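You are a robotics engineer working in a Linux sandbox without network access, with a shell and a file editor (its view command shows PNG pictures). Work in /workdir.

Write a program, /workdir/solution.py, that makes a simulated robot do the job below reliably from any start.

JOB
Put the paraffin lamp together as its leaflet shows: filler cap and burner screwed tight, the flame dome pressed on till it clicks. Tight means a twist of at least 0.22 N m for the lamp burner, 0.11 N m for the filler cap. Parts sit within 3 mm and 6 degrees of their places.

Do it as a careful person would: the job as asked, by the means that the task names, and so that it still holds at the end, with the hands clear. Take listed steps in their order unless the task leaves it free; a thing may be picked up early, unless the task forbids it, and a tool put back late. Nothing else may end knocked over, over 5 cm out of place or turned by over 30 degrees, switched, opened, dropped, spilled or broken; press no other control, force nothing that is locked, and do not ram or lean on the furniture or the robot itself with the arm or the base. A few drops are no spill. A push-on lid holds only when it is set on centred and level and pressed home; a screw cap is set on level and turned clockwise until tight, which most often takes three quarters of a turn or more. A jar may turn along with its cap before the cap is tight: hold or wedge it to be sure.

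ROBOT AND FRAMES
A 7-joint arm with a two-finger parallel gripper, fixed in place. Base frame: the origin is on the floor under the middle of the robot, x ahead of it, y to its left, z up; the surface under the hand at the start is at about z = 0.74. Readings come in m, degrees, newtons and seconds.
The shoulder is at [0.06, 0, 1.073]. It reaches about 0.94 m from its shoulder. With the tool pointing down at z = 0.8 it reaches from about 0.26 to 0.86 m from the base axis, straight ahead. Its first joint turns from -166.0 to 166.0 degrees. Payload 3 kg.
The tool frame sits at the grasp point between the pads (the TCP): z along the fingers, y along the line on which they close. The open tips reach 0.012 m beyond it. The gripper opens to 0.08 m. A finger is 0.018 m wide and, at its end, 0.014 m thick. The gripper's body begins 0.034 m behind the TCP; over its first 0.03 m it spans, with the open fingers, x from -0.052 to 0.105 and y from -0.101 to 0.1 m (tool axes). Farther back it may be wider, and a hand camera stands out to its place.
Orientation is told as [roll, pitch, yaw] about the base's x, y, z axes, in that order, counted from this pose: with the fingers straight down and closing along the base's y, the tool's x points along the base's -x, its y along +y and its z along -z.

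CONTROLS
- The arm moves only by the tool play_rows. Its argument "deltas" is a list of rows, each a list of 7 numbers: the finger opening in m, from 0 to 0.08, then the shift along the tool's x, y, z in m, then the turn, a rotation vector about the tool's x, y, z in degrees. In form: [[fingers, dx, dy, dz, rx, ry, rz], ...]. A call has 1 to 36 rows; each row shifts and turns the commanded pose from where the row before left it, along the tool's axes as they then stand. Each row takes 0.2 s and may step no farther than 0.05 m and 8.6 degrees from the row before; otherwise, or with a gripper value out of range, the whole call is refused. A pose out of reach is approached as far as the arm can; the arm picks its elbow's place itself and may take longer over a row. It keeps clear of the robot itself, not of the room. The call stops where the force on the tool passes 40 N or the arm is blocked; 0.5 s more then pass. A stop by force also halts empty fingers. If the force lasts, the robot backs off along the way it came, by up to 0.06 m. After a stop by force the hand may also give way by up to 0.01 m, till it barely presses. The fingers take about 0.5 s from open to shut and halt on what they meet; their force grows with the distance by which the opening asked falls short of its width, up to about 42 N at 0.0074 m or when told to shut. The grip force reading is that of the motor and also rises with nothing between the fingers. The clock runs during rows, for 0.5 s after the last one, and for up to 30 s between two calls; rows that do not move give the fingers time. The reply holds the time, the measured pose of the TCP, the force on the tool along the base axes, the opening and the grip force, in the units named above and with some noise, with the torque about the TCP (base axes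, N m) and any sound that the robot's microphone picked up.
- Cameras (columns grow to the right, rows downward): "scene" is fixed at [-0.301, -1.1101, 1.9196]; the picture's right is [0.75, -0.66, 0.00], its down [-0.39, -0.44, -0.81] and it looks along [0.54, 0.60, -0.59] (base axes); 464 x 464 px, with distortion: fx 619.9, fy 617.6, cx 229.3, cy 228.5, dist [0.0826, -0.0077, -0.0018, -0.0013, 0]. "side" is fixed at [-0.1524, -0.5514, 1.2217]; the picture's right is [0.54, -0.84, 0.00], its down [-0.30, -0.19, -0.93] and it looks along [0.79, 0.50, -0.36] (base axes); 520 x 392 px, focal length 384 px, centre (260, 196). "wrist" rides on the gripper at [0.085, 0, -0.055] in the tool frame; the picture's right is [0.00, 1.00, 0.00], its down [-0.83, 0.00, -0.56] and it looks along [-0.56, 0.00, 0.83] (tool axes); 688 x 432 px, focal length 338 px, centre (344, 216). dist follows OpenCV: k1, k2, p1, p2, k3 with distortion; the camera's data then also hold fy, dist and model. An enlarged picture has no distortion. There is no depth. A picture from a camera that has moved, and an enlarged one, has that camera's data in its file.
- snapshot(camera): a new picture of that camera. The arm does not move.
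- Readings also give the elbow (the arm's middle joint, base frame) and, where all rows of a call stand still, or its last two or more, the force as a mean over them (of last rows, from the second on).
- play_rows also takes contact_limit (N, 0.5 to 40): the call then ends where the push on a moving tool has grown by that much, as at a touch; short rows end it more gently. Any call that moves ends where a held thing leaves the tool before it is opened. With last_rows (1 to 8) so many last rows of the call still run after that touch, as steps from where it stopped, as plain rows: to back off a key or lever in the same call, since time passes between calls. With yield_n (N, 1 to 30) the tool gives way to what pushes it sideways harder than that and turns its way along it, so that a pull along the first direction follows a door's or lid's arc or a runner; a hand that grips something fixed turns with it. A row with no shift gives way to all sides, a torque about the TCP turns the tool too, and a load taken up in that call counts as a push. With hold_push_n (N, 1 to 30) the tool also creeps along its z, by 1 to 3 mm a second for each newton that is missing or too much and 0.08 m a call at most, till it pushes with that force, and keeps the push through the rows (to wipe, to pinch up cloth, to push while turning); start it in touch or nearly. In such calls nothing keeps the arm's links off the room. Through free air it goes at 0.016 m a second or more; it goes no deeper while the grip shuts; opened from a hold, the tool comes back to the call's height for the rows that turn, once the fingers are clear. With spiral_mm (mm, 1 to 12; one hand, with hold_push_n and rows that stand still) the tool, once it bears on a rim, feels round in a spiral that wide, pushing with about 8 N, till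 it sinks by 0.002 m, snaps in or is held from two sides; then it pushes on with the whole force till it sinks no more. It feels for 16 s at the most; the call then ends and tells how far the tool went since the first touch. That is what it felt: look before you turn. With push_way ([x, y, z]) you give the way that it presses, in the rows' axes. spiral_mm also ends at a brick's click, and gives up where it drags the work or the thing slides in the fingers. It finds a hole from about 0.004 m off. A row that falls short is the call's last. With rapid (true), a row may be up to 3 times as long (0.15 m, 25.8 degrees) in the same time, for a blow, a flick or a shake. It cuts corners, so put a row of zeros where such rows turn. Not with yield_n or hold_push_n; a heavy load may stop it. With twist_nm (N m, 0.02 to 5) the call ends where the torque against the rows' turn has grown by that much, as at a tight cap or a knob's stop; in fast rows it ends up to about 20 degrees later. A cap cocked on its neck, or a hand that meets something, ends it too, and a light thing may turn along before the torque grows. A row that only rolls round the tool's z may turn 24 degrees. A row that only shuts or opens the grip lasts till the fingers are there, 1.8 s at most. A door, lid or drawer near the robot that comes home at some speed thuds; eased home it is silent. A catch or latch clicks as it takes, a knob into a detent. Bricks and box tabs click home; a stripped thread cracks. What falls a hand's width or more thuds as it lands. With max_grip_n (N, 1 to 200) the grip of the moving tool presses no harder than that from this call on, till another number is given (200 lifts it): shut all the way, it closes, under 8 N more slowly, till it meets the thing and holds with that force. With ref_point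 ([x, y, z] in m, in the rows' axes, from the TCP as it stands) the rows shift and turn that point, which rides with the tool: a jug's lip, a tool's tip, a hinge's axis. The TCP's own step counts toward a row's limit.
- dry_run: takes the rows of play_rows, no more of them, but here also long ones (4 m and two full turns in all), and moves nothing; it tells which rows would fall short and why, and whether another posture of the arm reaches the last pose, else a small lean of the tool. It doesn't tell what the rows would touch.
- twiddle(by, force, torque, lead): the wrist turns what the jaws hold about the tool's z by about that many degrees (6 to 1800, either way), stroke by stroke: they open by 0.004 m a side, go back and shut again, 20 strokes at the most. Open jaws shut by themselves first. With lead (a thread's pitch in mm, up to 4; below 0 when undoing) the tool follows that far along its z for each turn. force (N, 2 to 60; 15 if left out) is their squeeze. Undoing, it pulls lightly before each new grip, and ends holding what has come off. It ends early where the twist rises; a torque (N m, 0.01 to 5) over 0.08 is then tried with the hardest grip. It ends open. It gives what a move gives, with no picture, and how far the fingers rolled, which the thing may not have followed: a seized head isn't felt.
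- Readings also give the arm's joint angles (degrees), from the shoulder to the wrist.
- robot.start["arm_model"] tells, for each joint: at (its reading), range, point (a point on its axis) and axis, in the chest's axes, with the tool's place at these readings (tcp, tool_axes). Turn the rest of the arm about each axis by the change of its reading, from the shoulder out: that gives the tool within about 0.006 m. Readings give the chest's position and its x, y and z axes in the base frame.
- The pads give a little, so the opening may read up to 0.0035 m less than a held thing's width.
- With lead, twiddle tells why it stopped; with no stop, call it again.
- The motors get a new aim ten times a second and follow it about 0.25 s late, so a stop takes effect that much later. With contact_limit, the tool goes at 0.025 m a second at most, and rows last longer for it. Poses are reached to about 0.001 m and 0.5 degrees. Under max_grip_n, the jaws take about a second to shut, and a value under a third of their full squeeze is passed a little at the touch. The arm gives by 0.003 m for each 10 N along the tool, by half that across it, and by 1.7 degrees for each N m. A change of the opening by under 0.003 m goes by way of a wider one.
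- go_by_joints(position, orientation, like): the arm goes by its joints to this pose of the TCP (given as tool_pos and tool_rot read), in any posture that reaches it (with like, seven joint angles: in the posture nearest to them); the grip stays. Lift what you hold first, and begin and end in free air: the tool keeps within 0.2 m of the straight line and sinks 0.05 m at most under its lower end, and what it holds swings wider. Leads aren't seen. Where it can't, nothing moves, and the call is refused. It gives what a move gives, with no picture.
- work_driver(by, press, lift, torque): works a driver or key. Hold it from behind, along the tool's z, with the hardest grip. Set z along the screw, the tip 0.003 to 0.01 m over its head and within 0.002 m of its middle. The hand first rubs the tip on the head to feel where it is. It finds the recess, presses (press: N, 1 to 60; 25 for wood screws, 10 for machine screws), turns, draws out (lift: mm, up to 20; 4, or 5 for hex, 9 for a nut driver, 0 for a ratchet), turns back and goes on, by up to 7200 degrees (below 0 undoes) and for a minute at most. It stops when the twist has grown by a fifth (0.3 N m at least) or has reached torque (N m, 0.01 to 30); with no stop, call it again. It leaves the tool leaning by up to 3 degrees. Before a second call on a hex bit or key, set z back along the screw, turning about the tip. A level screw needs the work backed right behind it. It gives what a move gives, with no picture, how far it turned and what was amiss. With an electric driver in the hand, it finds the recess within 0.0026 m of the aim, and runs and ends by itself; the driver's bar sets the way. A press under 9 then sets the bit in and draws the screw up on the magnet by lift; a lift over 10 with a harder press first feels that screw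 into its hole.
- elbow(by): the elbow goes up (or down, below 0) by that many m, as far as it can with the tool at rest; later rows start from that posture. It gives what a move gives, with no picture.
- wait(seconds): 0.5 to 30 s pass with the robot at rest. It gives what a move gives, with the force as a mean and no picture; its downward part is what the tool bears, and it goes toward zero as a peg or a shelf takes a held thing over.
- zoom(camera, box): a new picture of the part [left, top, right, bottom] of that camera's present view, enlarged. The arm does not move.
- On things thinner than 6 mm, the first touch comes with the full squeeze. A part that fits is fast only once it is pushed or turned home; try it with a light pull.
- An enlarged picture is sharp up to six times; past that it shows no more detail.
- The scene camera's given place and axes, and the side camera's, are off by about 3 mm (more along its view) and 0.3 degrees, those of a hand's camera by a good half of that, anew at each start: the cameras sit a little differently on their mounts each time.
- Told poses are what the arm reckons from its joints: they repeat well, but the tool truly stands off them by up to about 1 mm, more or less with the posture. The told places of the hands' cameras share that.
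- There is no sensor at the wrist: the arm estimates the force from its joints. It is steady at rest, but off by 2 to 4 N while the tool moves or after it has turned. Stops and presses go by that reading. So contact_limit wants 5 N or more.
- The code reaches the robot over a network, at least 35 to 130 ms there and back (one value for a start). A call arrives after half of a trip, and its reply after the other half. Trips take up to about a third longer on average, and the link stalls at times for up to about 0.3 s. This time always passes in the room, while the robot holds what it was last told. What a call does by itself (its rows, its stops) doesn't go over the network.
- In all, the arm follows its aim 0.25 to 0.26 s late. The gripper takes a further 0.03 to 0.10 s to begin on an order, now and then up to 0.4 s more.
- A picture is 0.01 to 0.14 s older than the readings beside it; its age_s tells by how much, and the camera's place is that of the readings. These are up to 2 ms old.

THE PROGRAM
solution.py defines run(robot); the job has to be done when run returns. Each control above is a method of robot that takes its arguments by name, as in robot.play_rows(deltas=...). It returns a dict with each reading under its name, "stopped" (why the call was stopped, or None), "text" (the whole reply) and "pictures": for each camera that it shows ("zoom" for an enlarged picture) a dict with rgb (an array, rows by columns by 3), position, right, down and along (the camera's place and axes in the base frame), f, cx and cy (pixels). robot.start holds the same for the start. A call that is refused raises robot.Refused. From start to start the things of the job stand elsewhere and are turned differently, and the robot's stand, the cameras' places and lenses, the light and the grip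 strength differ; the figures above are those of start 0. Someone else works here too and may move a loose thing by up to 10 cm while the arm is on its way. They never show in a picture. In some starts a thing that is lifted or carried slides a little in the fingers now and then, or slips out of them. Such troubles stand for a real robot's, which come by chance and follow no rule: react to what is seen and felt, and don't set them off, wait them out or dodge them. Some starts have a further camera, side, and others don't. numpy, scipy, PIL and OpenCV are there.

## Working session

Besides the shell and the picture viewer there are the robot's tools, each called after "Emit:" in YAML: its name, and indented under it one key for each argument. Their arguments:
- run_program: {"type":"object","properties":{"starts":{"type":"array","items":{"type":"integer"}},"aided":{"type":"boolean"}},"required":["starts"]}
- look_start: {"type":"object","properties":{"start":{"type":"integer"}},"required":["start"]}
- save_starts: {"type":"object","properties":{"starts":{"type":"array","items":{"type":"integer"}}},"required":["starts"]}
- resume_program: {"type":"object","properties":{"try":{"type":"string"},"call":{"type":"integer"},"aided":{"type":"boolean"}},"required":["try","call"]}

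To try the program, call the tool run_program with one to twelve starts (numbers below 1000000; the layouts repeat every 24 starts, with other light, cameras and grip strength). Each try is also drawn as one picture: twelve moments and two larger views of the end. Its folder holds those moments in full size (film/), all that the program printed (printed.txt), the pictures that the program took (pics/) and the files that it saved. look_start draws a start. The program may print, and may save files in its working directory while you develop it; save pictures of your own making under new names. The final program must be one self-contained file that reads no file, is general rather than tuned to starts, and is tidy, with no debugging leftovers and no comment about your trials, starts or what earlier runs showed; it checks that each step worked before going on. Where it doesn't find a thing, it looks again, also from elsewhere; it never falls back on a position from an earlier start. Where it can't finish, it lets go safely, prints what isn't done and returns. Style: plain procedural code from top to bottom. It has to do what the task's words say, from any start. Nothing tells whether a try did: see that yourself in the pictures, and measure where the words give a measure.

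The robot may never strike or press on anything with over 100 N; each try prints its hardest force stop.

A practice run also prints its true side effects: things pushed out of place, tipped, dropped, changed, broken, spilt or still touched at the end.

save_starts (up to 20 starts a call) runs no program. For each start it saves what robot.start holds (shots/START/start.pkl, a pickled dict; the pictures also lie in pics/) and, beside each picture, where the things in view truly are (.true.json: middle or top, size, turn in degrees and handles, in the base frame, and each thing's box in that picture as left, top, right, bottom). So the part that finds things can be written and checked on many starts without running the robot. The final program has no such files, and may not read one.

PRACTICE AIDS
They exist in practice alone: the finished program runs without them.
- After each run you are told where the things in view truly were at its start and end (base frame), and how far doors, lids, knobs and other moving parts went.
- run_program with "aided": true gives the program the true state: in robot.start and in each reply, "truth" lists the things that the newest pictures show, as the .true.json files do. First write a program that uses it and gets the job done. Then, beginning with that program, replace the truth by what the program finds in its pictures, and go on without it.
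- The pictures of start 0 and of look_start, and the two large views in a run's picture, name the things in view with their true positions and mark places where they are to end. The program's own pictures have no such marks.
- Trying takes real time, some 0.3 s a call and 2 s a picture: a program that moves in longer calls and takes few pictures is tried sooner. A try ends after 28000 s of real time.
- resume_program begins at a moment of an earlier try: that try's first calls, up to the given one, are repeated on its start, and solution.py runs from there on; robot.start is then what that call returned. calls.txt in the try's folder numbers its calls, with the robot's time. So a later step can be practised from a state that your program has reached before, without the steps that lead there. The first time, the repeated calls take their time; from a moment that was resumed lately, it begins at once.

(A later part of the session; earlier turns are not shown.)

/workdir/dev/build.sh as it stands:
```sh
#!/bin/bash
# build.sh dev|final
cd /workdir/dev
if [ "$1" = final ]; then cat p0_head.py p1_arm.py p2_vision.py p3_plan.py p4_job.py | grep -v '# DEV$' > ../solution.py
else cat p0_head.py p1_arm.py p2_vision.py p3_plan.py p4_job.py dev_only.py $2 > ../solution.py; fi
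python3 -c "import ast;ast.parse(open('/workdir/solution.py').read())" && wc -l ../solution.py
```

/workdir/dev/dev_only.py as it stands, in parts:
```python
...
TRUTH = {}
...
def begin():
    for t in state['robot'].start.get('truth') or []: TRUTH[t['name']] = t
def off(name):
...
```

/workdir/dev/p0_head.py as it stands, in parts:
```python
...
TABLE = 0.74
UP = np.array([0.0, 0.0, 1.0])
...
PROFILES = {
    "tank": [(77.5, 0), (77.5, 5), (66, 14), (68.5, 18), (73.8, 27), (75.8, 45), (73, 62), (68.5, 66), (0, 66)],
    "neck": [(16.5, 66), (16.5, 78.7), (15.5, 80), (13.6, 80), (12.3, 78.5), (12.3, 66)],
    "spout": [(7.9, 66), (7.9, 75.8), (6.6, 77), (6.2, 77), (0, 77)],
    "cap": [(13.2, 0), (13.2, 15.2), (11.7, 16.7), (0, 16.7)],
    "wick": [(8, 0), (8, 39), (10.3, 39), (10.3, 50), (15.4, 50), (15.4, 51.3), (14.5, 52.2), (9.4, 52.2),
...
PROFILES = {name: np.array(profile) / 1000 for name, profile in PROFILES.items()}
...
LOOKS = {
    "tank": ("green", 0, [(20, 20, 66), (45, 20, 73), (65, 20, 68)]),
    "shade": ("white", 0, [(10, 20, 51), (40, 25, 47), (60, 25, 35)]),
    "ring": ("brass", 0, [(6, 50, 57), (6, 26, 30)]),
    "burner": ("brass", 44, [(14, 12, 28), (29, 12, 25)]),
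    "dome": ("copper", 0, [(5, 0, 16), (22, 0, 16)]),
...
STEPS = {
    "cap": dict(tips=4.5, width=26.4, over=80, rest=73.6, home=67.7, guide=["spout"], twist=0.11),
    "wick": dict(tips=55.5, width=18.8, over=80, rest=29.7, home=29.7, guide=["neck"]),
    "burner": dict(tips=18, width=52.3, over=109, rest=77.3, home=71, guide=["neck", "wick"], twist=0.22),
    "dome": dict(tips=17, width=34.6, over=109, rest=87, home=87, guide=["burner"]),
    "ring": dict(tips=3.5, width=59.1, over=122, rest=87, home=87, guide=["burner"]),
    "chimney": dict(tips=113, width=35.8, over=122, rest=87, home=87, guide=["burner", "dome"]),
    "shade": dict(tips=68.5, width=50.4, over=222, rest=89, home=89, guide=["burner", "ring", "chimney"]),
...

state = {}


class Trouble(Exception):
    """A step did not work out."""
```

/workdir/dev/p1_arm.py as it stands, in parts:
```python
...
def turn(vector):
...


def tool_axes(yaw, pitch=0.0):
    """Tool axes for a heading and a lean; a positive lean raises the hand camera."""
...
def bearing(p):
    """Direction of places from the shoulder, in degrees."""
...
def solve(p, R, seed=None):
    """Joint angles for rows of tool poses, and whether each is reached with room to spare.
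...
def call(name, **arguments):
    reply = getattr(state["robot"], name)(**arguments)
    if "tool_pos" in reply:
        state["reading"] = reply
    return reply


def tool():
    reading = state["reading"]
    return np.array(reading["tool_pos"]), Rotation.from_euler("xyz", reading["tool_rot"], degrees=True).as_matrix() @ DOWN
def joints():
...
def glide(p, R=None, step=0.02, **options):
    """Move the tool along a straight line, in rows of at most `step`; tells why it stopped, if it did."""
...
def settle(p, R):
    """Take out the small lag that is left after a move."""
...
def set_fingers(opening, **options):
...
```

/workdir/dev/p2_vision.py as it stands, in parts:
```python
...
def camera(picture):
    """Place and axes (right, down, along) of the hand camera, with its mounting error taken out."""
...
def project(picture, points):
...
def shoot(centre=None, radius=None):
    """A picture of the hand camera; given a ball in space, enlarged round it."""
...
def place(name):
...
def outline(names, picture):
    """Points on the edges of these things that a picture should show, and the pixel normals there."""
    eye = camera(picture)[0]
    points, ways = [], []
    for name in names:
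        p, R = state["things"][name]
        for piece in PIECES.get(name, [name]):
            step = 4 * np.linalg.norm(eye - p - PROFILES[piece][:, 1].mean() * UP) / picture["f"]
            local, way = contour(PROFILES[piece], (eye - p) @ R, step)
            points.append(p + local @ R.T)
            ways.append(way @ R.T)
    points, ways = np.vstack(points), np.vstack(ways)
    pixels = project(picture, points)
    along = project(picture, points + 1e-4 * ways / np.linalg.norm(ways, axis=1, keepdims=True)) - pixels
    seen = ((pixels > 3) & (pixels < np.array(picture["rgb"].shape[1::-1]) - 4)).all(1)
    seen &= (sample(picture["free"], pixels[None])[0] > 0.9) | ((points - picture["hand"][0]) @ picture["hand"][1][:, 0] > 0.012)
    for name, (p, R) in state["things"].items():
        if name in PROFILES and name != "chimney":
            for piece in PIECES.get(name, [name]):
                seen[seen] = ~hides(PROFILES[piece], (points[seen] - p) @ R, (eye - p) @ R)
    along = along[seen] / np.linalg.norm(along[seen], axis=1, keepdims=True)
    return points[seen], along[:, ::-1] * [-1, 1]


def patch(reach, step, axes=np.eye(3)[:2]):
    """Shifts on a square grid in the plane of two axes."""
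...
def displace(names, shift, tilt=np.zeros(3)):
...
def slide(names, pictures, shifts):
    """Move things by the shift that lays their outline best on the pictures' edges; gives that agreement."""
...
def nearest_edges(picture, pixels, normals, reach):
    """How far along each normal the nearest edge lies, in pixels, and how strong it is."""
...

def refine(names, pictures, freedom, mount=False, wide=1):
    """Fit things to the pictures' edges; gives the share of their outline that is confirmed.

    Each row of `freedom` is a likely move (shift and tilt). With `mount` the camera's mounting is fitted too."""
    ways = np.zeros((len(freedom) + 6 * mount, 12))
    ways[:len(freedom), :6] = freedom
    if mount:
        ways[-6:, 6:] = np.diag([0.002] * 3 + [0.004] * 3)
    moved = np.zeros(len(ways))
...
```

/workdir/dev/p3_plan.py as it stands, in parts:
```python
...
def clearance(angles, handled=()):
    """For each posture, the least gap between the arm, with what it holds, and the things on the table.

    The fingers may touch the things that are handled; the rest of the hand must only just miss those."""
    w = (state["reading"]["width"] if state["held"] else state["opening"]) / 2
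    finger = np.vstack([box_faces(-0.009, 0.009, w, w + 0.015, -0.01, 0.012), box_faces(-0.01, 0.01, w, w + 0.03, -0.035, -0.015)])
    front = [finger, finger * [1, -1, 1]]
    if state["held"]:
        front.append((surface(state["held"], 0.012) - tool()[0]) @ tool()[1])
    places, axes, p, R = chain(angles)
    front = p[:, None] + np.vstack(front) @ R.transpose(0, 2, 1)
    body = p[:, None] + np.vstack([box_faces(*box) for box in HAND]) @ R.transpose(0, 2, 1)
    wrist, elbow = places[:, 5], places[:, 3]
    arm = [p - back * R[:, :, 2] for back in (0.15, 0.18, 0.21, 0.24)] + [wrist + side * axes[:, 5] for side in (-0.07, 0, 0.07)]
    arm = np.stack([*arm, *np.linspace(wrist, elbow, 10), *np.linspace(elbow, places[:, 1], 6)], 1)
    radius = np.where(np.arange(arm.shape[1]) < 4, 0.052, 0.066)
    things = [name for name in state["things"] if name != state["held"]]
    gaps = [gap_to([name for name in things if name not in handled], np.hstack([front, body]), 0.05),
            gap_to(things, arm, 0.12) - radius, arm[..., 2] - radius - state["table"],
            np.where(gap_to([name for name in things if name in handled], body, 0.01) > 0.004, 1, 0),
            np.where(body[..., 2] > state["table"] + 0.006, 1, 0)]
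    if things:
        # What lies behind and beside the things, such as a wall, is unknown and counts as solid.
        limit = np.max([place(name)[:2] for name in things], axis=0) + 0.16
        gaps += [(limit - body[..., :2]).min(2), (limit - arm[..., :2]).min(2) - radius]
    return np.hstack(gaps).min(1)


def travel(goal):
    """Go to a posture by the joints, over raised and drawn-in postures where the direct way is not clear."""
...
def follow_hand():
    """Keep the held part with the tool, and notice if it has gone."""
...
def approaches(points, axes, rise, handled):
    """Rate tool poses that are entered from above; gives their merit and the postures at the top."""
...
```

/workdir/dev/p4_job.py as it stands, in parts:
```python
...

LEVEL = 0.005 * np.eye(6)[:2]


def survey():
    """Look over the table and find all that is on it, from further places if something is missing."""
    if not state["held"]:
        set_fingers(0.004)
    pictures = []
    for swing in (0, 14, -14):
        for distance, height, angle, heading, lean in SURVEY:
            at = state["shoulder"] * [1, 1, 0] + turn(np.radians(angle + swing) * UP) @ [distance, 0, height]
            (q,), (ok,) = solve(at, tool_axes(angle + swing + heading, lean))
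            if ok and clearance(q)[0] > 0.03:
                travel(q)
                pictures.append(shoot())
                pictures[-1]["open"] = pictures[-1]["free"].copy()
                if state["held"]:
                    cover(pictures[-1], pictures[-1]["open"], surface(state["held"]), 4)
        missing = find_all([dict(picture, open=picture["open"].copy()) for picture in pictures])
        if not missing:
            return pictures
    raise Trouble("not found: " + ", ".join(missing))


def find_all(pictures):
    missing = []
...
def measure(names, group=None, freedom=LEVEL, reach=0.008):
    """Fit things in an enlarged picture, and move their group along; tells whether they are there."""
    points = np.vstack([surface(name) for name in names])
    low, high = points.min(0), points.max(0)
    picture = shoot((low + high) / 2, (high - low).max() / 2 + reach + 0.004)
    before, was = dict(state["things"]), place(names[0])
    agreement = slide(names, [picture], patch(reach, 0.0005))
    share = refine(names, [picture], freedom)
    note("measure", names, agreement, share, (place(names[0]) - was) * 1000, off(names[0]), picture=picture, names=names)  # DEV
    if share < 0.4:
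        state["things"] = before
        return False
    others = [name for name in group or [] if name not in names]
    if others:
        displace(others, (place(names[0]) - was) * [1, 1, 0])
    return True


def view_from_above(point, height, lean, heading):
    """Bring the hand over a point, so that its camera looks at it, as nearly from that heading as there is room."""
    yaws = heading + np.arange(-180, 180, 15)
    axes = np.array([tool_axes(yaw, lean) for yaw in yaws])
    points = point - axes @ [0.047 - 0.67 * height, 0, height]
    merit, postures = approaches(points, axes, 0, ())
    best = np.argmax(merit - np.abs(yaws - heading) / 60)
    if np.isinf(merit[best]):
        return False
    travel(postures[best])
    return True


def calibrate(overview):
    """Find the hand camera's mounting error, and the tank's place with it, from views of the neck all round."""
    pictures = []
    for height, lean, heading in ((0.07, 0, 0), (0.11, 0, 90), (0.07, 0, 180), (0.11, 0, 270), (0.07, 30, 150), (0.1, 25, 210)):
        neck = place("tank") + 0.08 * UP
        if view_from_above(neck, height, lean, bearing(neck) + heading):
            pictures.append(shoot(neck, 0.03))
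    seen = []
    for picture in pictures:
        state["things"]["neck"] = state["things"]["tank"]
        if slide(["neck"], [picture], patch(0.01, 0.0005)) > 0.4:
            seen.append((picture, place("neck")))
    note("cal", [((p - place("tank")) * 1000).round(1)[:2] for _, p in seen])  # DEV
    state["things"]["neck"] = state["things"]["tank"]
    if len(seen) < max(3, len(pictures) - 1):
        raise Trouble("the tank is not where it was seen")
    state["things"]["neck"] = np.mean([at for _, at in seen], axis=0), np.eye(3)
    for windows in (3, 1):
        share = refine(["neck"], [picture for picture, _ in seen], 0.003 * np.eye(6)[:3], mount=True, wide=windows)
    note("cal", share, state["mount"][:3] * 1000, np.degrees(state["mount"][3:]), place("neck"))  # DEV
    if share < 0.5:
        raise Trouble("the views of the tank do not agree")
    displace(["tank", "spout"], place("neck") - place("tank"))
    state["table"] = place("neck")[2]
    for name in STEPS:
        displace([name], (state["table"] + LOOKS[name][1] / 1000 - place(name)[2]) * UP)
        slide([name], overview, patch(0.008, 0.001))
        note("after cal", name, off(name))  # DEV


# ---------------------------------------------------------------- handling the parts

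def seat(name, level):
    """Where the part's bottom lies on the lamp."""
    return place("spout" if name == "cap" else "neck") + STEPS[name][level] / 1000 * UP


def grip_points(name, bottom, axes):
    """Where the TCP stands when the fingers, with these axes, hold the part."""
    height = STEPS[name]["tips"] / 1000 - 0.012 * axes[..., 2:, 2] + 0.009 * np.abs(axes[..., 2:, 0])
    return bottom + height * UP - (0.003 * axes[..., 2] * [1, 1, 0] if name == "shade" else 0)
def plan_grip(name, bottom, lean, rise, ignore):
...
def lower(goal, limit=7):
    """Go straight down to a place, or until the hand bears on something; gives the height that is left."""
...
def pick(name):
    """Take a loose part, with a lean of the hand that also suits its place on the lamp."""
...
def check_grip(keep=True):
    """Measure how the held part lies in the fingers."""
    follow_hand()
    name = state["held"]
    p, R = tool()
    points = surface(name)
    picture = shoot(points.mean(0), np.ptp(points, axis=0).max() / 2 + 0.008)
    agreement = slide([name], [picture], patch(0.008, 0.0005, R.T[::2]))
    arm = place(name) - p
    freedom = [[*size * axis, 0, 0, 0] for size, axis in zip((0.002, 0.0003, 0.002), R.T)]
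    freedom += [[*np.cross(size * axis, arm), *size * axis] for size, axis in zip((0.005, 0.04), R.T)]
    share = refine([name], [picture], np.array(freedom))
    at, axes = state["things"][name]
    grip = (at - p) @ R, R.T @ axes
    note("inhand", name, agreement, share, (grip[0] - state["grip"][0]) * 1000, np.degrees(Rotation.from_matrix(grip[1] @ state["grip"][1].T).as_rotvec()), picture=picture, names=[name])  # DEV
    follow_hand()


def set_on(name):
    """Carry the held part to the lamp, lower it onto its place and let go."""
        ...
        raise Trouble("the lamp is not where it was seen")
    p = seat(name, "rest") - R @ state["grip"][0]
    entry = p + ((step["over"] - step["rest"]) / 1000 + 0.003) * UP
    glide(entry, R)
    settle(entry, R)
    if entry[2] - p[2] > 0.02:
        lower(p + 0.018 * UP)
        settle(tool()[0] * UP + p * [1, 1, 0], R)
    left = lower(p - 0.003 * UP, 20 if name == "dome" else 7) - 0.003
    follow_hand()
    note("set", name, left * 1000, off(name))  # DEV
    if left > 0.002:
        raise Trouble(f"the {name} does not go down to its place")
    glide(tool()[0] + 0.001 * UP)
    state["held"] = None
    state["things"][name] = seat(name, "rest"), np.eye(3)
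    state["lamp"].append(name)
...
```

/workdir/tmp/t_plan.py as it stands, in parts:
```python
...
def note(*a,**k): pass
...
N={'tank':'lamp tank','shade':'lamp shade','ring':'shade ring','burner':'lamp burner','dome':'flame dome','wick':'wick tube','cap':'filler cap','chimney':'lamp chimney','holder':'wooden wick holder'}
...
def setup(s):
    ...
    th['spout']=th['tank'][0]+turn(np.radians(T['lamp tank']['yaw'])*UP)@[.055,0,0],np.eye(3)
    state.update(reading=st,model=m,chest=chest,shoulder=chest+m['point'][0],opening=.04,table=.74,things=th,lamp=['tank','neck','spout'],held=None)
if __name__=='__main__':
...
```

View /workdir/tmp/a.png

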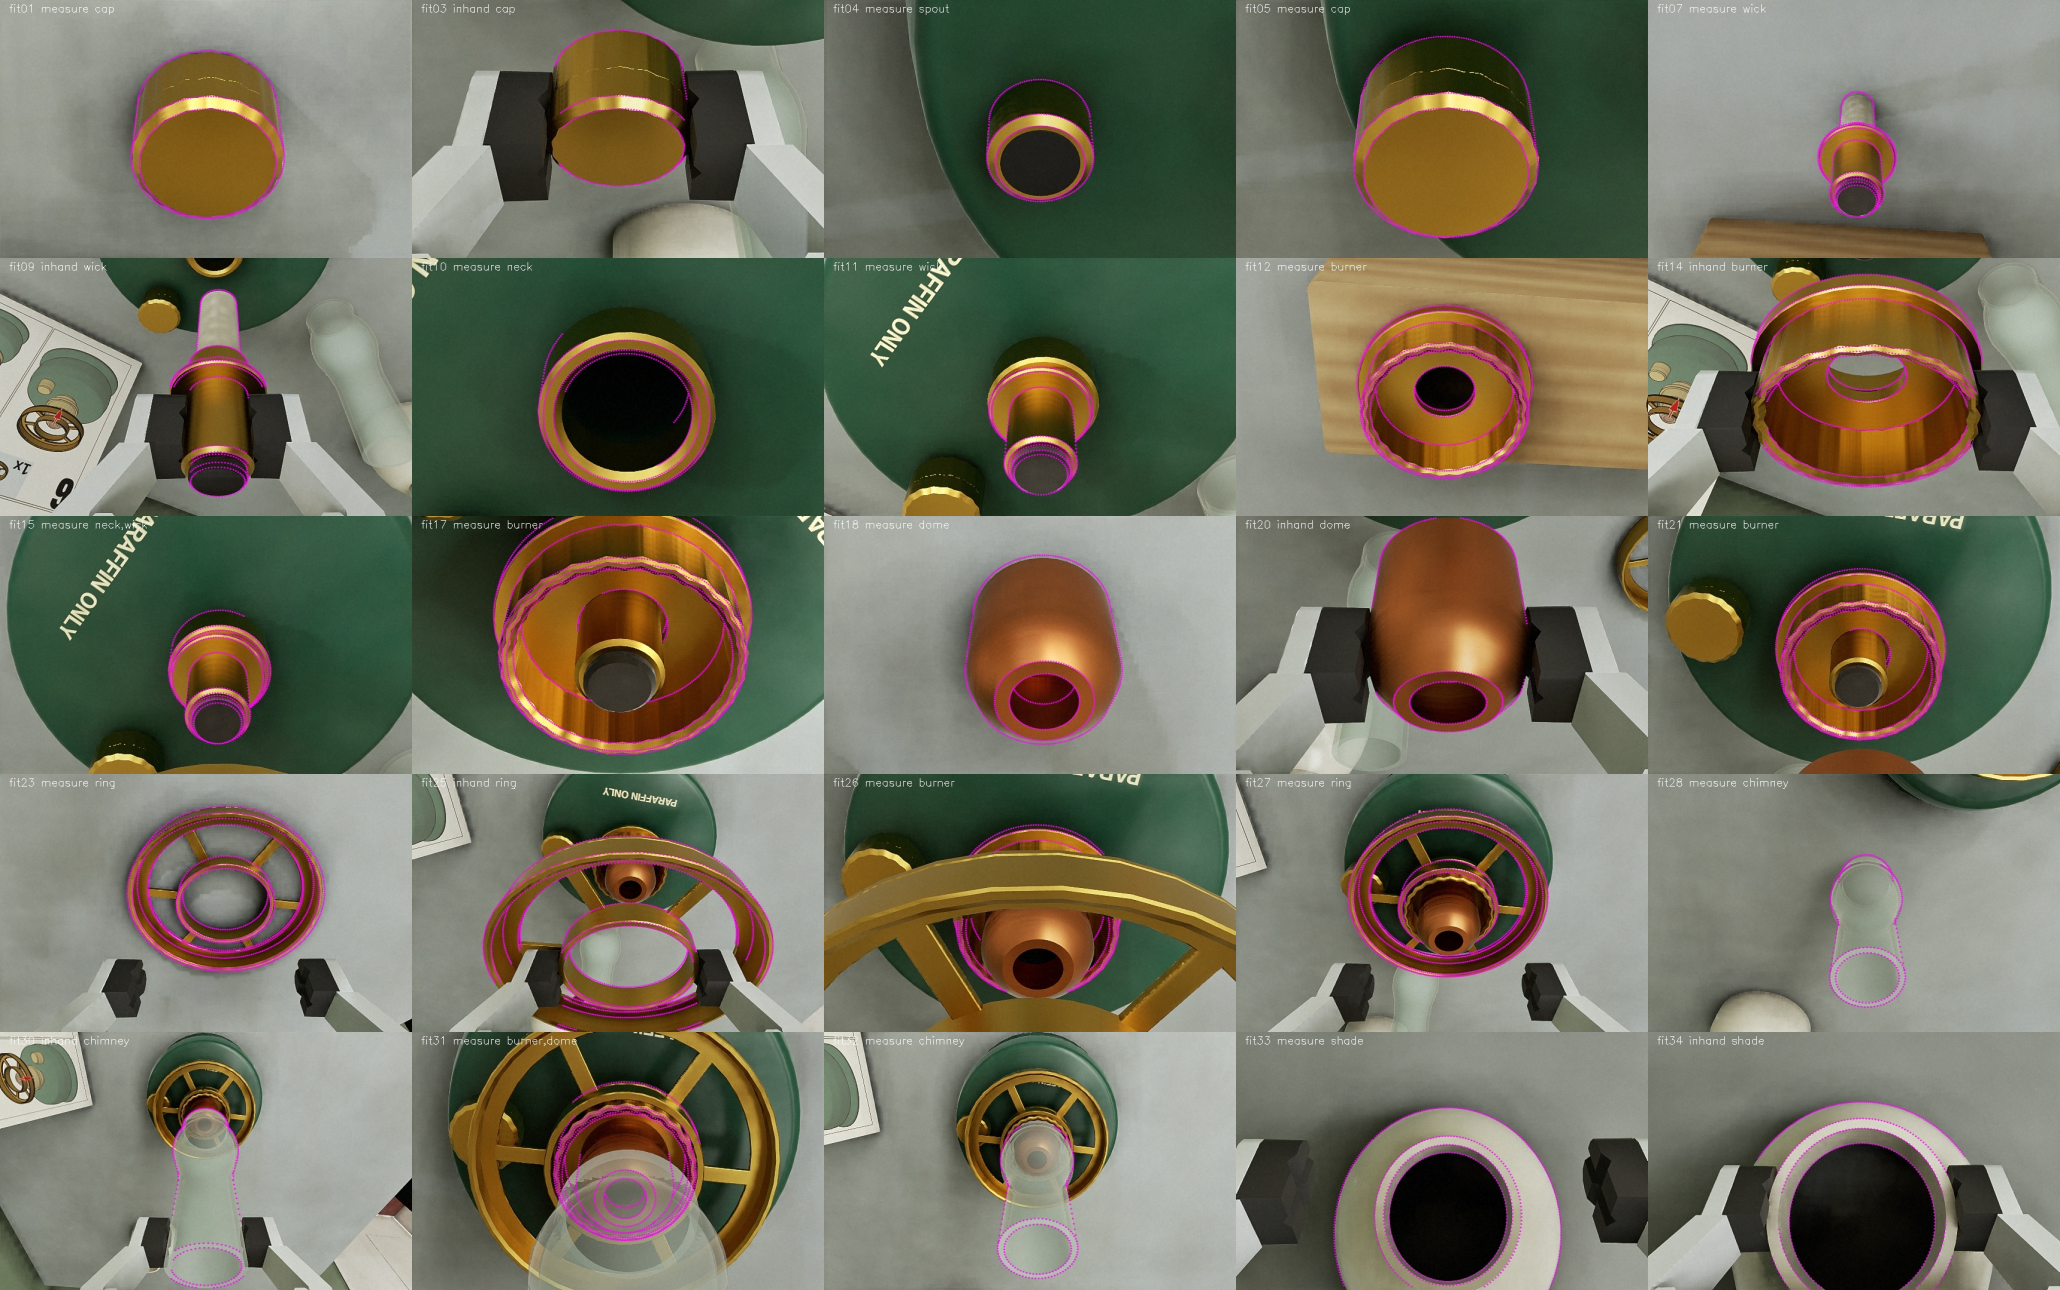

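```bash
cd /workdir; sed -n '128,140p;276,290p' runs/013_start5/calls.txt | cut -c1-200; cat > dev/x1.py <<'E'

def init(robot):
    start = robot.start
    model = {key: np.array(value, float) for key, value in start["arm_model"].items()}
    chest = np.array(start["chest position"])
    state.update(robot=robot, reading=start, model=model, chest=chest, shoulder=chest + model["point"][0], opening=0.0,
                 table=TABLE, mount=np.zeros(6), things={}, lamp=["tank", "neck", "spout"], held=None)
def tz(n=6):
    v=np.array([call('wait',seconds=.5)['wrist_torque'][2] for _ in range(n)]); return '%.2f+-%.2f'%(v.mean(),v.std())
def run(robot):
    init(robot); a=joints()[6]
    print('rest',tz(10))
    call('play_rows',deltas=[[0,0,0,.002,0,0,0]])
    for k in range(22):
        r=call('play_rows',deltas=[[0,0,0,0,0,0,3]]*2)
        print(round(joints()[6]-a),r['wrist_torque'][2],tz(),state['reading']['force'],r['tool_pos'][2],r.get('heard') or '')
    for k in range(5):
        r=call('play_rows',deltas=[[0,0,0,0,0,0,-2]])
        print(round(joints()[6]-a),r['wrist_torque'][2],tz(),state['reading']['force'],r['tool_pos'][2],r.get('heard') or '')
    set_fingers(.035); print('open',tz(10)); call('play_rows',deltas=[[.035,0,0,0,0,0,3]]*2); print('free+',tz(10)); call('play_rows',deltas=[[.035,0,0,0,0,0,-3]]*2); print('free-',tz(10))
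E
dev/build.sh dev x1.py
```

```text
128 207.4 s play_rows
129 209.0 s play_rows
130 211.6 s play_rows
131 212.8 s play_rows
132 213.5 s play_rows
133 214.3 s play_rows
134 215.1 s play_rows
135 216.3 s play_rows
136 219.6 s play_rows
137 221.3 s play_rows
138 223.7 s play_rows
139 225.4 s play_rows
140 225.5 s zoom
276 396.8 s play_rows
277 401.8 s play_rows
278 402.6 s play_rows
279 403.8 s play_rows
280 406.4 s play_rows
281 407.5 s play_rows
282 408.3 s play_rows
283 409.1 s play_rows
284 409.9 s play_rows
285 411.1 s play_rows
286 412.5 s play_rows
287 413.3 s play_rows
288 414.6 s play_rows
289 416.6 s play_rows
290 416.7 s zoom
1003 ../solution.py
```

Emit:
resume_program:
  try: "013_start5"
  call: 136

```text
start 5: the program ran to its end; ended at 471 s after 233 calls; force stops 0; side effects: none; picture: runs/014_start5/film.png
truly, at the start (base frame, m): lamp tank middle [0.673, 0.029, 0.78], turned 1.0 degrees; wick tube middle [0.57, -0.257, 0.78], turned 51.0 degrees; shade ring middle [0.472, 0.142, 0.746], turned 143.0 degrees; lamp chimney middle [0.686, 0.182, 0.807], turned 99.0 degrees; lamp shade middle [0.739, 0.387, 0.782], turned -171.0 degrees; filler cap middle [0.6, -0.091, 0.749], turned -82.0 degrees; lamp burner middle [0.687, -0.285, 0.799], turned -84.0 degrees; flame dome middle [0.53, -0.1, 0.757], turned 71.0 degrees
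truly, at the end (base frame, m): lamp tank middle [0.674, 0.029, 0.78], turned 0.0 degrees; wick tube middle [0.57, -0.257, 0.78], turned 51.0 degrees; shade ring middle [0.472, 0.142, 0.746], turned 143.0 degrees; lamp chimney middle [0.686, 0.182, 0.807], turned 99.0 degrees; lamp shade middle [0.739, 0.387, 0.782], turned -171.0 degrees; filler cap middle [0.729, 0.029, 0.817], turned -64.0 degrees; lamp burner middle [0.687, -0.285, 0.799], turned -84.0 degrees; flame dome middle [0.53, -0.1, 0.757], turned 71.0 degrees; lamp leaflet middle [0.953, -0.129, 0.873], turned -87.0 degrees; wooden wick holder middle [0.682, -0.245, 0.768], turned -84.0 degrees
rest 0.10+-0.02
5 0.28 0.26+-0.03 [-2.2, 1.6, 3.6] 0.8239 
10 0.28 0.25+-0.03 [-4.0, 4.4, 4.2] 0.8239 
15 0.24 0.19+-0.04 [-3.8, 3.1, 4.4] 0.8238 
21 0.34 0.28+-0.02 [1.2, 2.6, 2.8] 0.8238 
26 0.42 0.35+-0.03 [1.3, 4.0, 2.1] 0.8238 
32 0.21 0.18+-0.03 [0.2, 1.9, 4.2] 0.8238 
37 0.24 0.15+-0.04 [-2.9, 3.6, 2.7] 0.8238 
43 0.36 0.28+-0.03 [-0.9, 2.1, 1.9] 0.8238 
48 0.36 0.32+-0.06 [0.4, 2.7, 3.3] 0.824 
53 0.19 0.13+-0.09 [-2.3, 3.6, 2.7] 0.824 
59 0.18 0.20+-0.02 [-2.0, 4.2, 4.4] 0.824 
64 0.05 0.00+-0.02 [-2.8, 4.1, 4.7] 0.8238 
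69 0.42 0.22+-0.07 [-2.0, 4.7, 3.9] 0.8238 
75 0.29 0.19+-0.04 [-3.8, 4.7, 4.9] 0.8238 
80 0.18 0.10+-0.05 [-3.6, 4.6, 5.8] 0.8238 
86 0.19 0.07+-0.05 [-3.1, 4.2, 5.6] 0.8238 
91 0.26 0.23+-0.07 [-4.5, 5.1, 4.9] 0.8238 
96 0.2 0.22+-0.03 [-3.2, 3.9, 3.4] 0.8238 
102 0.34 0.23+-0.06 [-2.8, 4.2, 4.8] 0.8238 
107 0.23 0.17+-0.04 [-2.8, 5.1, 4.6] 0.8238 
112 0.27 0.11+-0.07 [-2.8, 6.5, 4.5] 0.8238 
118 0.07 -0.00+-0.03 [-6.4, 4.9, 3.7] 0.8238 
117 -0.14 -0.05+-0.02 [-6.6, 4.3, 3.7] 0.8238 
115 -0.08 -0.08+-0.02 [-4.0, 5.5, 3.1] 0.8238 
113 -0.13 -0.07+-0.03 [-3.9, 6.0, 3.4] 0.8238 
111 -0.16 -0.16+-0.03 [-4.4, 6.3, 3.3] 0.8238 
110 -0.17 -0.17+-0.01 [-3.4, 5.8, 3.3] 0.8238 
open 0.12+-0.03
free+ -0.00+-0.02
free- 0.07+-0.02
```

```bash
cd /workdir; python3 - <<'E'
s=open('dev/x1.py').read()
s=s[:s.index('def run')]+'''def run(robot):
    init(robot); a=joints()[6]
    def yaws():
        call('snapshot',camera='wrist'); return TRUTH['lamp tank']['yaw'],TRUTH['lamp burner']['yaw'],TRUTH['lamp tank']['centre']
    print(yaws())
    for push,grip in((0,200),(.0015,200),(.0015,200),(.0015,200),(0,20),(0,16)):
        call('play_rows',deltas=[[0,0,0,push,0,0,0],[0]*7,[0]*7],max_grip_n=grip); v=[]
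        for k in range(6):
            r=call('play_rows',deltas=[[0,0,0,0,0,0,4]]); v.append(r['wrist_torque'][2])
        print(push,grip,round(joints()[6]-a),v,round(np.mean(v),2),r['force'],r['tool_pos'][2],r['finger_force'],r.get('heard') or '',yaws())
'''
open('dev/x1.py','w').write(s)
E
dev/build.sh dev x1.py
```

```text
1002 ../solution.py
```

Emit:
resume_program:
  try: "013_start5"
  call: 286
  aided: true

```text
start 5: the program ran to its end; ended at 450 s after 49 calls; force stops 0; side effects: pl burner is still touched; picture: runs/015_start5/film.png
truly, at the start (base frame, m): lamp tank middle [0.673, 0.029, 0.78], turned 1.0 degrees; wick tube middle [0.57, -0.257, 0.78], turned 51.0 degrees; shade ring middle [0.472, 0.142, 0.746], turned 143.0 degrees; lamp chimney middle [0.686, 0.182, 0.807], turned 99.0 degrees; lamp shade middle [0.739, 0.387, 0.782], turned -171.0 degrees; filler cap middle [0.6, -0.091, 0.749], turned -82.0 degrees; lamp burner middle [0.687, -0.285, 0.799], turned -84.0 degrees; flame dome middle [0.53, -0.1, 0.757], turned 71.0 degrees
truly, at the end (base frame, m): lamp tank middle [0.675, 0.03, 0.78], turned -1.0 degrees; wick tube middle [0.676, 0.03, 0.809], turned 79.0 degrees; shade ring middle [0.472, 0.142, 0.746], turned 143.0 degrees; lamp chimney middle [0.686, 0.182, 0.807], turned 99.0 degrees; lamp shade middle [0.739, 0.387, 0.782], turned -171.0 degrees; filler cap middle [0.73, 0.029, 0.817], turned -67.0 degrees; lamp burner middle [0.675, 0.03, 0.826], turned -73.0 degrees; flame dome middle [0.53, -0.1, 0.757], turned 71.0 degrees; wooden wick holder middle [0.682, -0.245, 0.768], turned -84.0 degrees; lamp leaflet middle [0.953, -0.129, 0.873], turned -87.0 degrees
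(0.0, -67.0, [0.675, 0.029, 0.78])
0 200 21 [0.58, 0.46, 0.47, 0.15, 0.12, 0.01] 0.3 [1.1, 0.5, -0.6] 0.8414 25.7  (0.0, -69.0, [0.675, 0.029, 0.78])
0.0015 200 42 [0.53, 0.49, 0.28, 0.21, -0.09, 0.23] 0.27 [-2.5, 0.3, 7.3] 0.8415 26.0  (0.0, -70.0, [0.675, 0.029, 0.78])
0.0015 200 64 [0.4, 0.47, 0.26, 0.14, 0.05, 0.22] 0.26 [-0.7, 2.4, 2.2] 0.8391 25.5  (0.0, -70.0, [0.675, 0.03, 0.78])
0.0015 200 85 [0.59, 0.18, 0.11, 0.11, 0.16, 0.57] 0.29 [-3.6, 3.4, 5.3] 0.8393 25.7  (-1.0, -71.0, [0.675, 0.03, 0.78])
0 20 107 [0.42, 0.39, 0.32, 0.21, -0.17, 0.11] 0.21 [-4.3, 4.6, 5.6] 0.8392 16.9  (-1.0, -72.0, [0.675, 0.03, 0.78])
0 16 129 [0.18, 0.33, 0.14, -0.02, -0.09, 0.22] 0.13 [-1.0, 5.0, 6.0] 0.8392 14.3  (-1.0, -73.0, [0.675, 0.03, 0.78])
```

```bash
cd /workdir
python3 - <<'E'
s=open('dev/p2_vision.py').read()
a=s.index('def refine(')
s=s[:a]+'''def refine(names, picture, freedom):
    """Fit things to a picture's edges; gives the share of their outline that is confirmed.

    Each row of `freedom` is a likely move: a shift and a tilt."""
    moved = np.zeros(len(freedom))
    for window in (0.0015, 0.001, 0.0008, 0.0006, 0.0005, 0.0005):
        points, normals = outline(names, picture)
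        if len(points) < 10:
            return 0
        pixels = project(picture, points)
        scale = picture["f"] / np.linalg.norm(points.mean(0) - camera(picture)[0])
        reach = max(2, round(window * scale))
        gap, strength = nearest_edges(picture, pixels, normals, reach)
        pull = np.column_stack([((project(picture, points + 1e-5 * e) - pixels) * normals).sum(1) / 1e-5 for e in np.eye(3)])
        J = np.hstack([pull, np.cross(points - place(names[0]), pull)]) @ freedom.T
        weight = np.clip(strength / 8, 0, 1) ** 2 / (1 + (gap / (0.4 * reach)) ** 2) / (0.0005 * scale) ** 2
        step = np.linalg.solve(np.eye(len(freedom)) + J.T @ (J * weight[:, None]), J.T @ (weight * gap) - moved)
        moved += step
        displace(names, *np.split(step @ freedom, 2))
    return ((strength > 3) & (np.abs(gap) < max(1, 0.0003 * scale))).sum() / (len(points) + 20)
'''
s=s.replace('if name in PROFILES and name != "chimney":','if name in PROFILES:')
open('dev/p2_vision.py','w').write(s)

s=open('dev/p3_plan.py').read()
a=s.index('    if things:\n'); b=s.index('    return np.hstack(gaps)')
s=s[:a]+s[b:]
s=s.replace('''            np.where(body[..., 2] > state["table"] + 0.006, 1, 0)]''','''            np.where(body[..., 2] > state["table"] + 0.006, 1, 0),
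            (state["bounds"] - body[..., :2]).min(2), (state["bounds"] - arm[..., :2]).min(2) - radius]''')
open('dev/p3_plan.py','w').write(s)

s=open('dev/p1_arm.py').read()
s=s.replace('''    reply = getattr(state["robot"], name)(**arguments)
    if "tool_pos" in reply:
        state["reading"] = reply
''','''    try:
        reply = getattr(state["robot"], name)(**arguments)
    except state["robot"].Refused as refusal:
        raise Trouble(f"{name} was refused: {refusal}")
    if "tool_pos" in reply:
        state["reading"] = reply
    state["sounds"] += str(reply.get("heard", ""))
''')
open('dev/p1_arm.py','w').write(s)

s=open('dev/p0_head.py').read()
s=s.replace('''state = {}
''','''# Views of the tank's neck for checking the hand camera: its place in the tool frame, lean, heading.
CHECK_VIEWS = [((0.01, 0, 0.05), 30, 180), ((0, 0.1, 0.06), 0, 180), ((0, -0.1, 0.06), 0, 90), ((-0.02, 0, 0.13), 0, 90),
               ((0.01, 0, 0.05), 0, 0), ((0, 0.1, 0.06), 0, 0), ((0, -0.1, 0.06), 0, -90), ((0.06, 0, 0.08), 0, -90)]

GRIP = 28
LEAD = 0.002
LEVEL = 0.005 * np.eye(6)[:2]

state = {}
''')
s=s.replace('guide=["burner", "dome"]','guide=["burner", "ring"]')
s=s.replace('rest=87, home=87, guide=["burner"]),\n    "ring"','rest=88, home=86.5, guide=["burner"]),\n    "ring"')
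open('dev/p0_head.py','w').write(s)

s=open('dev/p4_job.py').read()
s=s.replace('''LEVEL = 0.005 * np.eye(6)[:2]


''','')
s=s.replace('''        if not missing:
            return pictures
''','''        if not missing:
            # What lies behind and beside the things, such as a wall, is unknown and counts as solid.
            state["reach"] = np.max([state["reach"], *(place(name)[:2] for name in state["things"])], axis=0)
            state["bounds"] = state["reach"] + 0.16
            return pictures
''')
s=s.replace("refine(names, [picture], freedom)","refine(names, picture, freedom)").replace("refine([name], [picture], np.array(freedom))","refine([name], picture, np.array(freedom))")
a=s.index('def view_from_above'); b=s.index('# ---------------------------------------------------------------- handling')
s=s[:a]+'''def calibrate(overview):
    """Find the hand camera's mounting error, and the tank's place with it, from views of the neck all round."""
    neck, pictures = place("neck"), []
    top = 0.079 * UP
    for offset, lean, heading in CHECK_VIEWS:
        swings = np.arange(-180, 180, 15)
        axes = np.array([tool_axes(bearing(neck) + heading + swing, lean) for swing in swings])
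        merit, postures = approaches(neck + top - axes @ offset, axes, 0, ())
        if np.isfinite(merit.max()):
            travel(postures[np.argmax(merit - np.abs(swings) / 60)])
            pictures.append(shoot(neck + top, 0.028))
    start, found = np.r_[neck[:2], TABLE, np.zeros(6)], np.r_[neck, state["mount"]]
    trust = np.diag(0.00015 / np.array([1, 1, 0.002, 0.002, 0.002, 0.002, 0.004, 0.004, 0.004]))
    for reach in (0.01, 0.001):
        rows, misses = [trust], [trust @ (start - found)]
        for picture in pictures:
            state["things"]["neck"] = found[:3], np.eye(3)
            slide(["neck"], [picture], patch(reach, 0.0005))
            if refine(["neck"], picture, LEVEL) > 0.5:
                ray, hand = place("neck") + top - camera(picture)[0], picture["hand"][1]
                across = np.eye(3) - np.outer(ray, ray) / (ray @ ray)
                rows.append(across @ np.hstack([np.eye(3), -hand, np.cross(ray, hand.T).T]))
                misses.append(across @ (place("neck") - found[:3]))
        step = np.linalg.lstsq(np.vstack(rows), np.concatenate(misses))[0]
        found = found + step
        state["mount"] = found[3:]
    left = [np.linalg.norm(miss - row @ step) for row, miss in zip(rows[1:], misses[1:])]
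    note("cal", np.array(left) * 1000, found[3:6] * 1000, np.degrees(found[6:]), (found[2] - TABLE) * 1000)  # DEV
    state["things"]["neck"] = state["things"]["tank"]
    if len(left) < max(5, len(pictures) - 1) or max(left) > 0.001:
        state["mount"] = np.zeros(6)
        raise Trouble("the views of the tank do not agree")
    displace(state["lamp"], found[:3] - place("tank"))
    state["table"] = found[2]
    for name in STEPS:
        displace([name], (state["table"] + LOOKS[name][1] / 1000 - place(name)[2]) * UP)
        slide([name], overview, patch(0.008, 0.001))


'''+s[b:]
a=s.index('    left = lower(p - 0.003 * UP, 20')
s=s[:a]+'''    left = lower(p - 0.005 * UP) - 0.005
    follow_hand()
    note("set", name, left * 1000, off(name))  # DEV
    if left > 0.002:
        glide(p + rise * UP, step=0.01)
        follow_hand()
        raise Trouble(f"the {name} does not go down to its place")
    state["held"] = None
    state["things"][name] = seat(name, "rest"), np.eye(3)
    state["lamp"].append(name)
    set_fingers(step["width"] / 1000 + (0.009 if name in ("cap", "ring") else 0.014))
    glide(p + (0.075 if name == "shade" else 0.05) * UP, step=0.01)
    measure([name], freedom=np.diag([0.002, 0.002, 0.003, 0.03, 0.03, 0])[:5], reach=0.003)
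    note("placed", name, (place(name) - seat(name, "rest")) * 1000, np.degrees(state["things"][name][1][:2, 2]))  # DEV


def roll(degrees, pace, feed=0.0, **options):
    """Turn the hand about its axis, clockwise, with a feed along it for each full turn; gives the angle gone."""
    before, count = tool()[1], int(np.ceil(abs(degrees) / pace))
    call("play_rows", deltas=[[state["opening"], 0, 0, feed * degrees / 360 / count, 0, 0, degrees / count]] * count, **options)
    change = before.T @ tool()[1]
    return (np.degrees(np.arctan2(change[1, 0], change[0, 0])) - degrees / 2 + 180) % 360 - 180 + degrees / 2


def screw(name):
    """Turn the cap or the burner down, stroke by stroke, until it twice in a row resists with the twist asked."""
    need, opening = STEPS[name]["twist"], state["opening"]
    _, R, posture = plan_grip(name, seat(name, "rest"), 0, 0.04, state["lamp"])
    p = grip_points(name, seat(name, "rest"), R)
    rolls = np.arange(-195, 106, 5)
    postures = np.tile(solve(p - 0.006 * UP, R, posture)[0], (len(rolls), 1))
    postures[:, 6] = rolls
    free = clearance(postures, state["lamp"]) > 0.012
    runs = [run for run in np.split(rolls, np.flatnonzero(np.diff(free)) + 1) if free[rolls == run[0]]]
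    first, last = max(runs, key=len)[[0, -1]]
    span = min(last - first, 250)
    R = R @ turn(np.radians((first + last - span) / 2 - posture[6]) * UP)
    posture[6] = (first + last - span) / 2
    note("screw", name, first, last)  # DEV
    travel(posture)
    settle(p + 0.04 * UP, R)
    glide(p + 0.015 * UP, R)
    settle(p + 0.015 * UP, R)
    lower(p)
    depth = seat(name, "rest")[2] - seat(name, "home")[2]
    turned, firm = 0, 0
    while firm < 2 and turned < 1800:
        settle(p - min(depth, LEAD * turned / 360) * UP, R)
        set_fingers(0.0)
        call("play_rows", deltas=[[0, 0, 0, 0.0015, 0, 0, 0]])
        gone = roll(span - 24, 12, LEAD, twist_nm=0.1 + need)
        twists = [0, state["reading"]["wrist_torque"][2]]
        note("stroke", turned + gone, (tool()[0] - p) * 1000, state["reading"]["force"], state["reading"]["wrist_torque"], bool(state["reading"]["stopped"]))  # DEV
        if state["reading"]["stopped"] or twists[1] > need:
            while len(twists) < 8 and sorted(twists)[-2] < 0.08 + 1.2 * need:
                gone += roll(4, 4)
                twists.append(state["reading"]["wrist_torque"][2])
            note("probe", np.array(twists), (tool()[0] - p) * 1000)  # DEV
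        firm = firm + 1 if sorted(twists)[-2] >= 0.08 + 1.2 * need else 0
        turned += gone
        set_fingers(opening)
        roll(-gone, 24)
    glide(p + 0.05 * UP, step=0.01)
    state["things"][name] = seat(name, "home"), np.eye(3)
    measure([name], freedom=np.diag([0.001, 0.001, 0.003, 0, 0, 0])[:3], reach=0.001)
    note("screwed", name, (place(name) - seat(name, "home")) * 1000)  # DEV


def press_dome():
    """Press the dome home with the shut fingertips, until it clicks."""
    state["sounds"] = ""
    top = seat("dome", "home") + (PROFILES["dome"][:, 1].max() + 0.012) * UP
    axes = np.array([tool_axes(yaw) for yaw in range(0, 360, 10)])
    merit, postures = approaches(np.tile(top, (len(axes), 1)), axes, 0.02, state["lamp"])
    R = axes[merit.argmax()]
    travel(postures[merit.argmax()])
    set_fingers(0.004)
    settle(top + 0.012 * UP, R)
    left = lower(top - 0.01 * UP, 20) - 0.01
    glide(top + 0.04 * UP, step=0.01)
    note("pressed", left * 1000, state["sounds"])  # DEV
    set_fingers(0.05)
    measure(["dome"], freedom=np.diag([0.001, 0.001, 0.003, 0, 0, 0])[:3], reach=0.001)
    note("dome", (place("dome") - seat("dome", "home")) * 1000)  # DEV


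def run(robot):
    start = robot.start
    model = {key: np.array(value, float) for key, value in start["arm_model"].items()}
    chest = np.array(start["chest position"])
    state.update(robot=robot, reading=start, model=model, chest=chest, shoulder=chest + model["point"][0], opening=0.08,
                 table=TABLE, mount=np.zeros(6), things={}, lamp=["tank", "neck", "spout"], held=None, sounds="",
                 reach=np.zeros(2), bounds=np.full(2, np.inf))
    state["first view"] = start["pictures"]["wrist"], tool()
    begin()  # DEV
    set_fingers(0.004, max_grip_n=GRIP)
    calibrate(survey())
    for name in STEPS:
        for attempt in range(4):
            try:
                if attempt:
                    glide(tool()[0] + 0.04 * UP, step=0.01)
                    follow_hand()
                    survey()
                if name not in state["lamp"]:
                    if state["held"] != name:
                        pick(name)
                    set_on(name)
                if "twist" in STEPS[name]:
                    screw(name)
                if name == "dome":
                    press_dome()
                break
            except Trouble as trouble:
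                note("TROUBLE", trouble)  # DEV
                print(trouble)
        else:
            return
'''
open('dev/p4_job.py','w').write(s)
E
sed -i "s/lamp=\['tank','neck','spout'\],held=None)/lamp=['tank','neck','spout'],held=None,bounds=np.max([t[0][:2] for t in th.values()],0)+.16)/" tmp/t_plan.py
cat > tmp/lg.sh <<'E'
#!/bin/bash
# lg.sh run-glob pattern
for d in $(ls -d /workdir/runs/$1* | sort -V); do echo "== $(basename $d)"; grep -E "$2" $d/log.txt | sed -E 's/ t[0-9]+ / /' | cut -c1-${3:-150}; done
E
chmod +x tmp/lg.sh; dev/build.sh dev
```

```text
1012 ../solution.py
```

Emit:
run_program:
  starts: [5,0]
  aided: true

```text
start 5: the program ran to its end; ended at 752 s after 628 calls; force stops 0; side effects: none; picture: runs/016_start5/film.png
truly, at the start (base frame, m): lamp tank middle [0.673, 0.029, 0.78], turned 1.0 degrees; wick tube middle [0.57, -0.257, 0.78], turned 51.0 degrees; shade ring middle [0.472, 0.142, 0.746], turned 143.0 degrees; lamp chimney middle [0.686, 0.182, 0.807], turned 99.0 degrees; lamp shade middle [0.739, 0.387, 0.782], turned -171.0 degrees; filler cap middle [0.6, -0.091, 0.749], turned -82.0 degrees; lamp burner middle [0.687, -0.285, 0.799], turned -84.0 degrees; flame dome middle [0.53, -0.1, 0.757], turned 71.0 degrees
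truly, at the end (base frame, m): lamp tank middle [0.675, 0.03, 0.78], turned 1.0 degrees; wick tube middle [0.675, 0.03, 0.809], turned 82.0 degrees; shade ring middle [0.675, 0.03, 0.833], turned 124.0 degrees; lamp chimney middle [0.674, 0.029, 0.894], turned 89.0 degrees; lamp shade middle [0.676, 0.03, 0.871], turned 159.0 degrees; filler cap middle [0.73, 0.031, 0.816], turned -71.0 degrees; lamp burner middle [0.675, 0.03, 0.826], turned -69.0 degrees; flame dome middle [0.675, 0.03, 0.844], turned 81.0 degrees; wooden wick holder middle [0.682, -0.245, 0.768], turned -84.0 degrees; lamp leaflet middle [0.953, -0.129, 0.873], turned -87.0 degrees

start 0: the program ran to its end; ended at 699 s after 538 calls; force stops 0; side effects: none; picture: runs/016_start0/film.png
truly, at the start (base frame, m): lamp tank middle [0.835, 0.095, 0.78], turned -95.0 degrees; wick tube middle [0.695, -0.204, 0.78], turned 178.0 degrees; shade ring middle [0.558, -0.034, 0.746], turned -96.0 degrees; lamp chimney middle [0.911, -0.101, 0.807], turned 113.0 degrees; lamp shade middle [0.598, 0.313, 0.782], turned -147.0 degrees; filler cap middle [0.67, -0.47, 0.749], turned 44.0 degrees; lamp burner middle [0.534, -0.3, 0.799], turned -62.0 degrees; flame dome middle [0.67, -0.13, 0.757], turned -54.0 degrees; wooden wick holder middle [0.515, -0.265, 0.768], turned -62.0 degrees
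truly, at the end (base frame, m): lamp tank middle [0.836, 0.094, 0.78], turned -95.0 degrees; wick tube middle [0.835, 0.093, 0.809], turned -162.0 degrees; shade ring middle [0.835, 0.095, 0.833], turned -86.0 degrees; lamp chimney middle [0.835, 0.095, 0.894], turned 123.0 degrees; lamp shade middle [0.835, 0.096, 0.871], turned -177.0 degrees; filler cap middle [0.831, 0.039, 0.817], turned 85.0 degrees; lamp burner middle [0.836, 0.094, 0.826], turned -41.0 degrees; flame dome middle [0.836, 0.094, 0.844], turned -35.0 degrees
```

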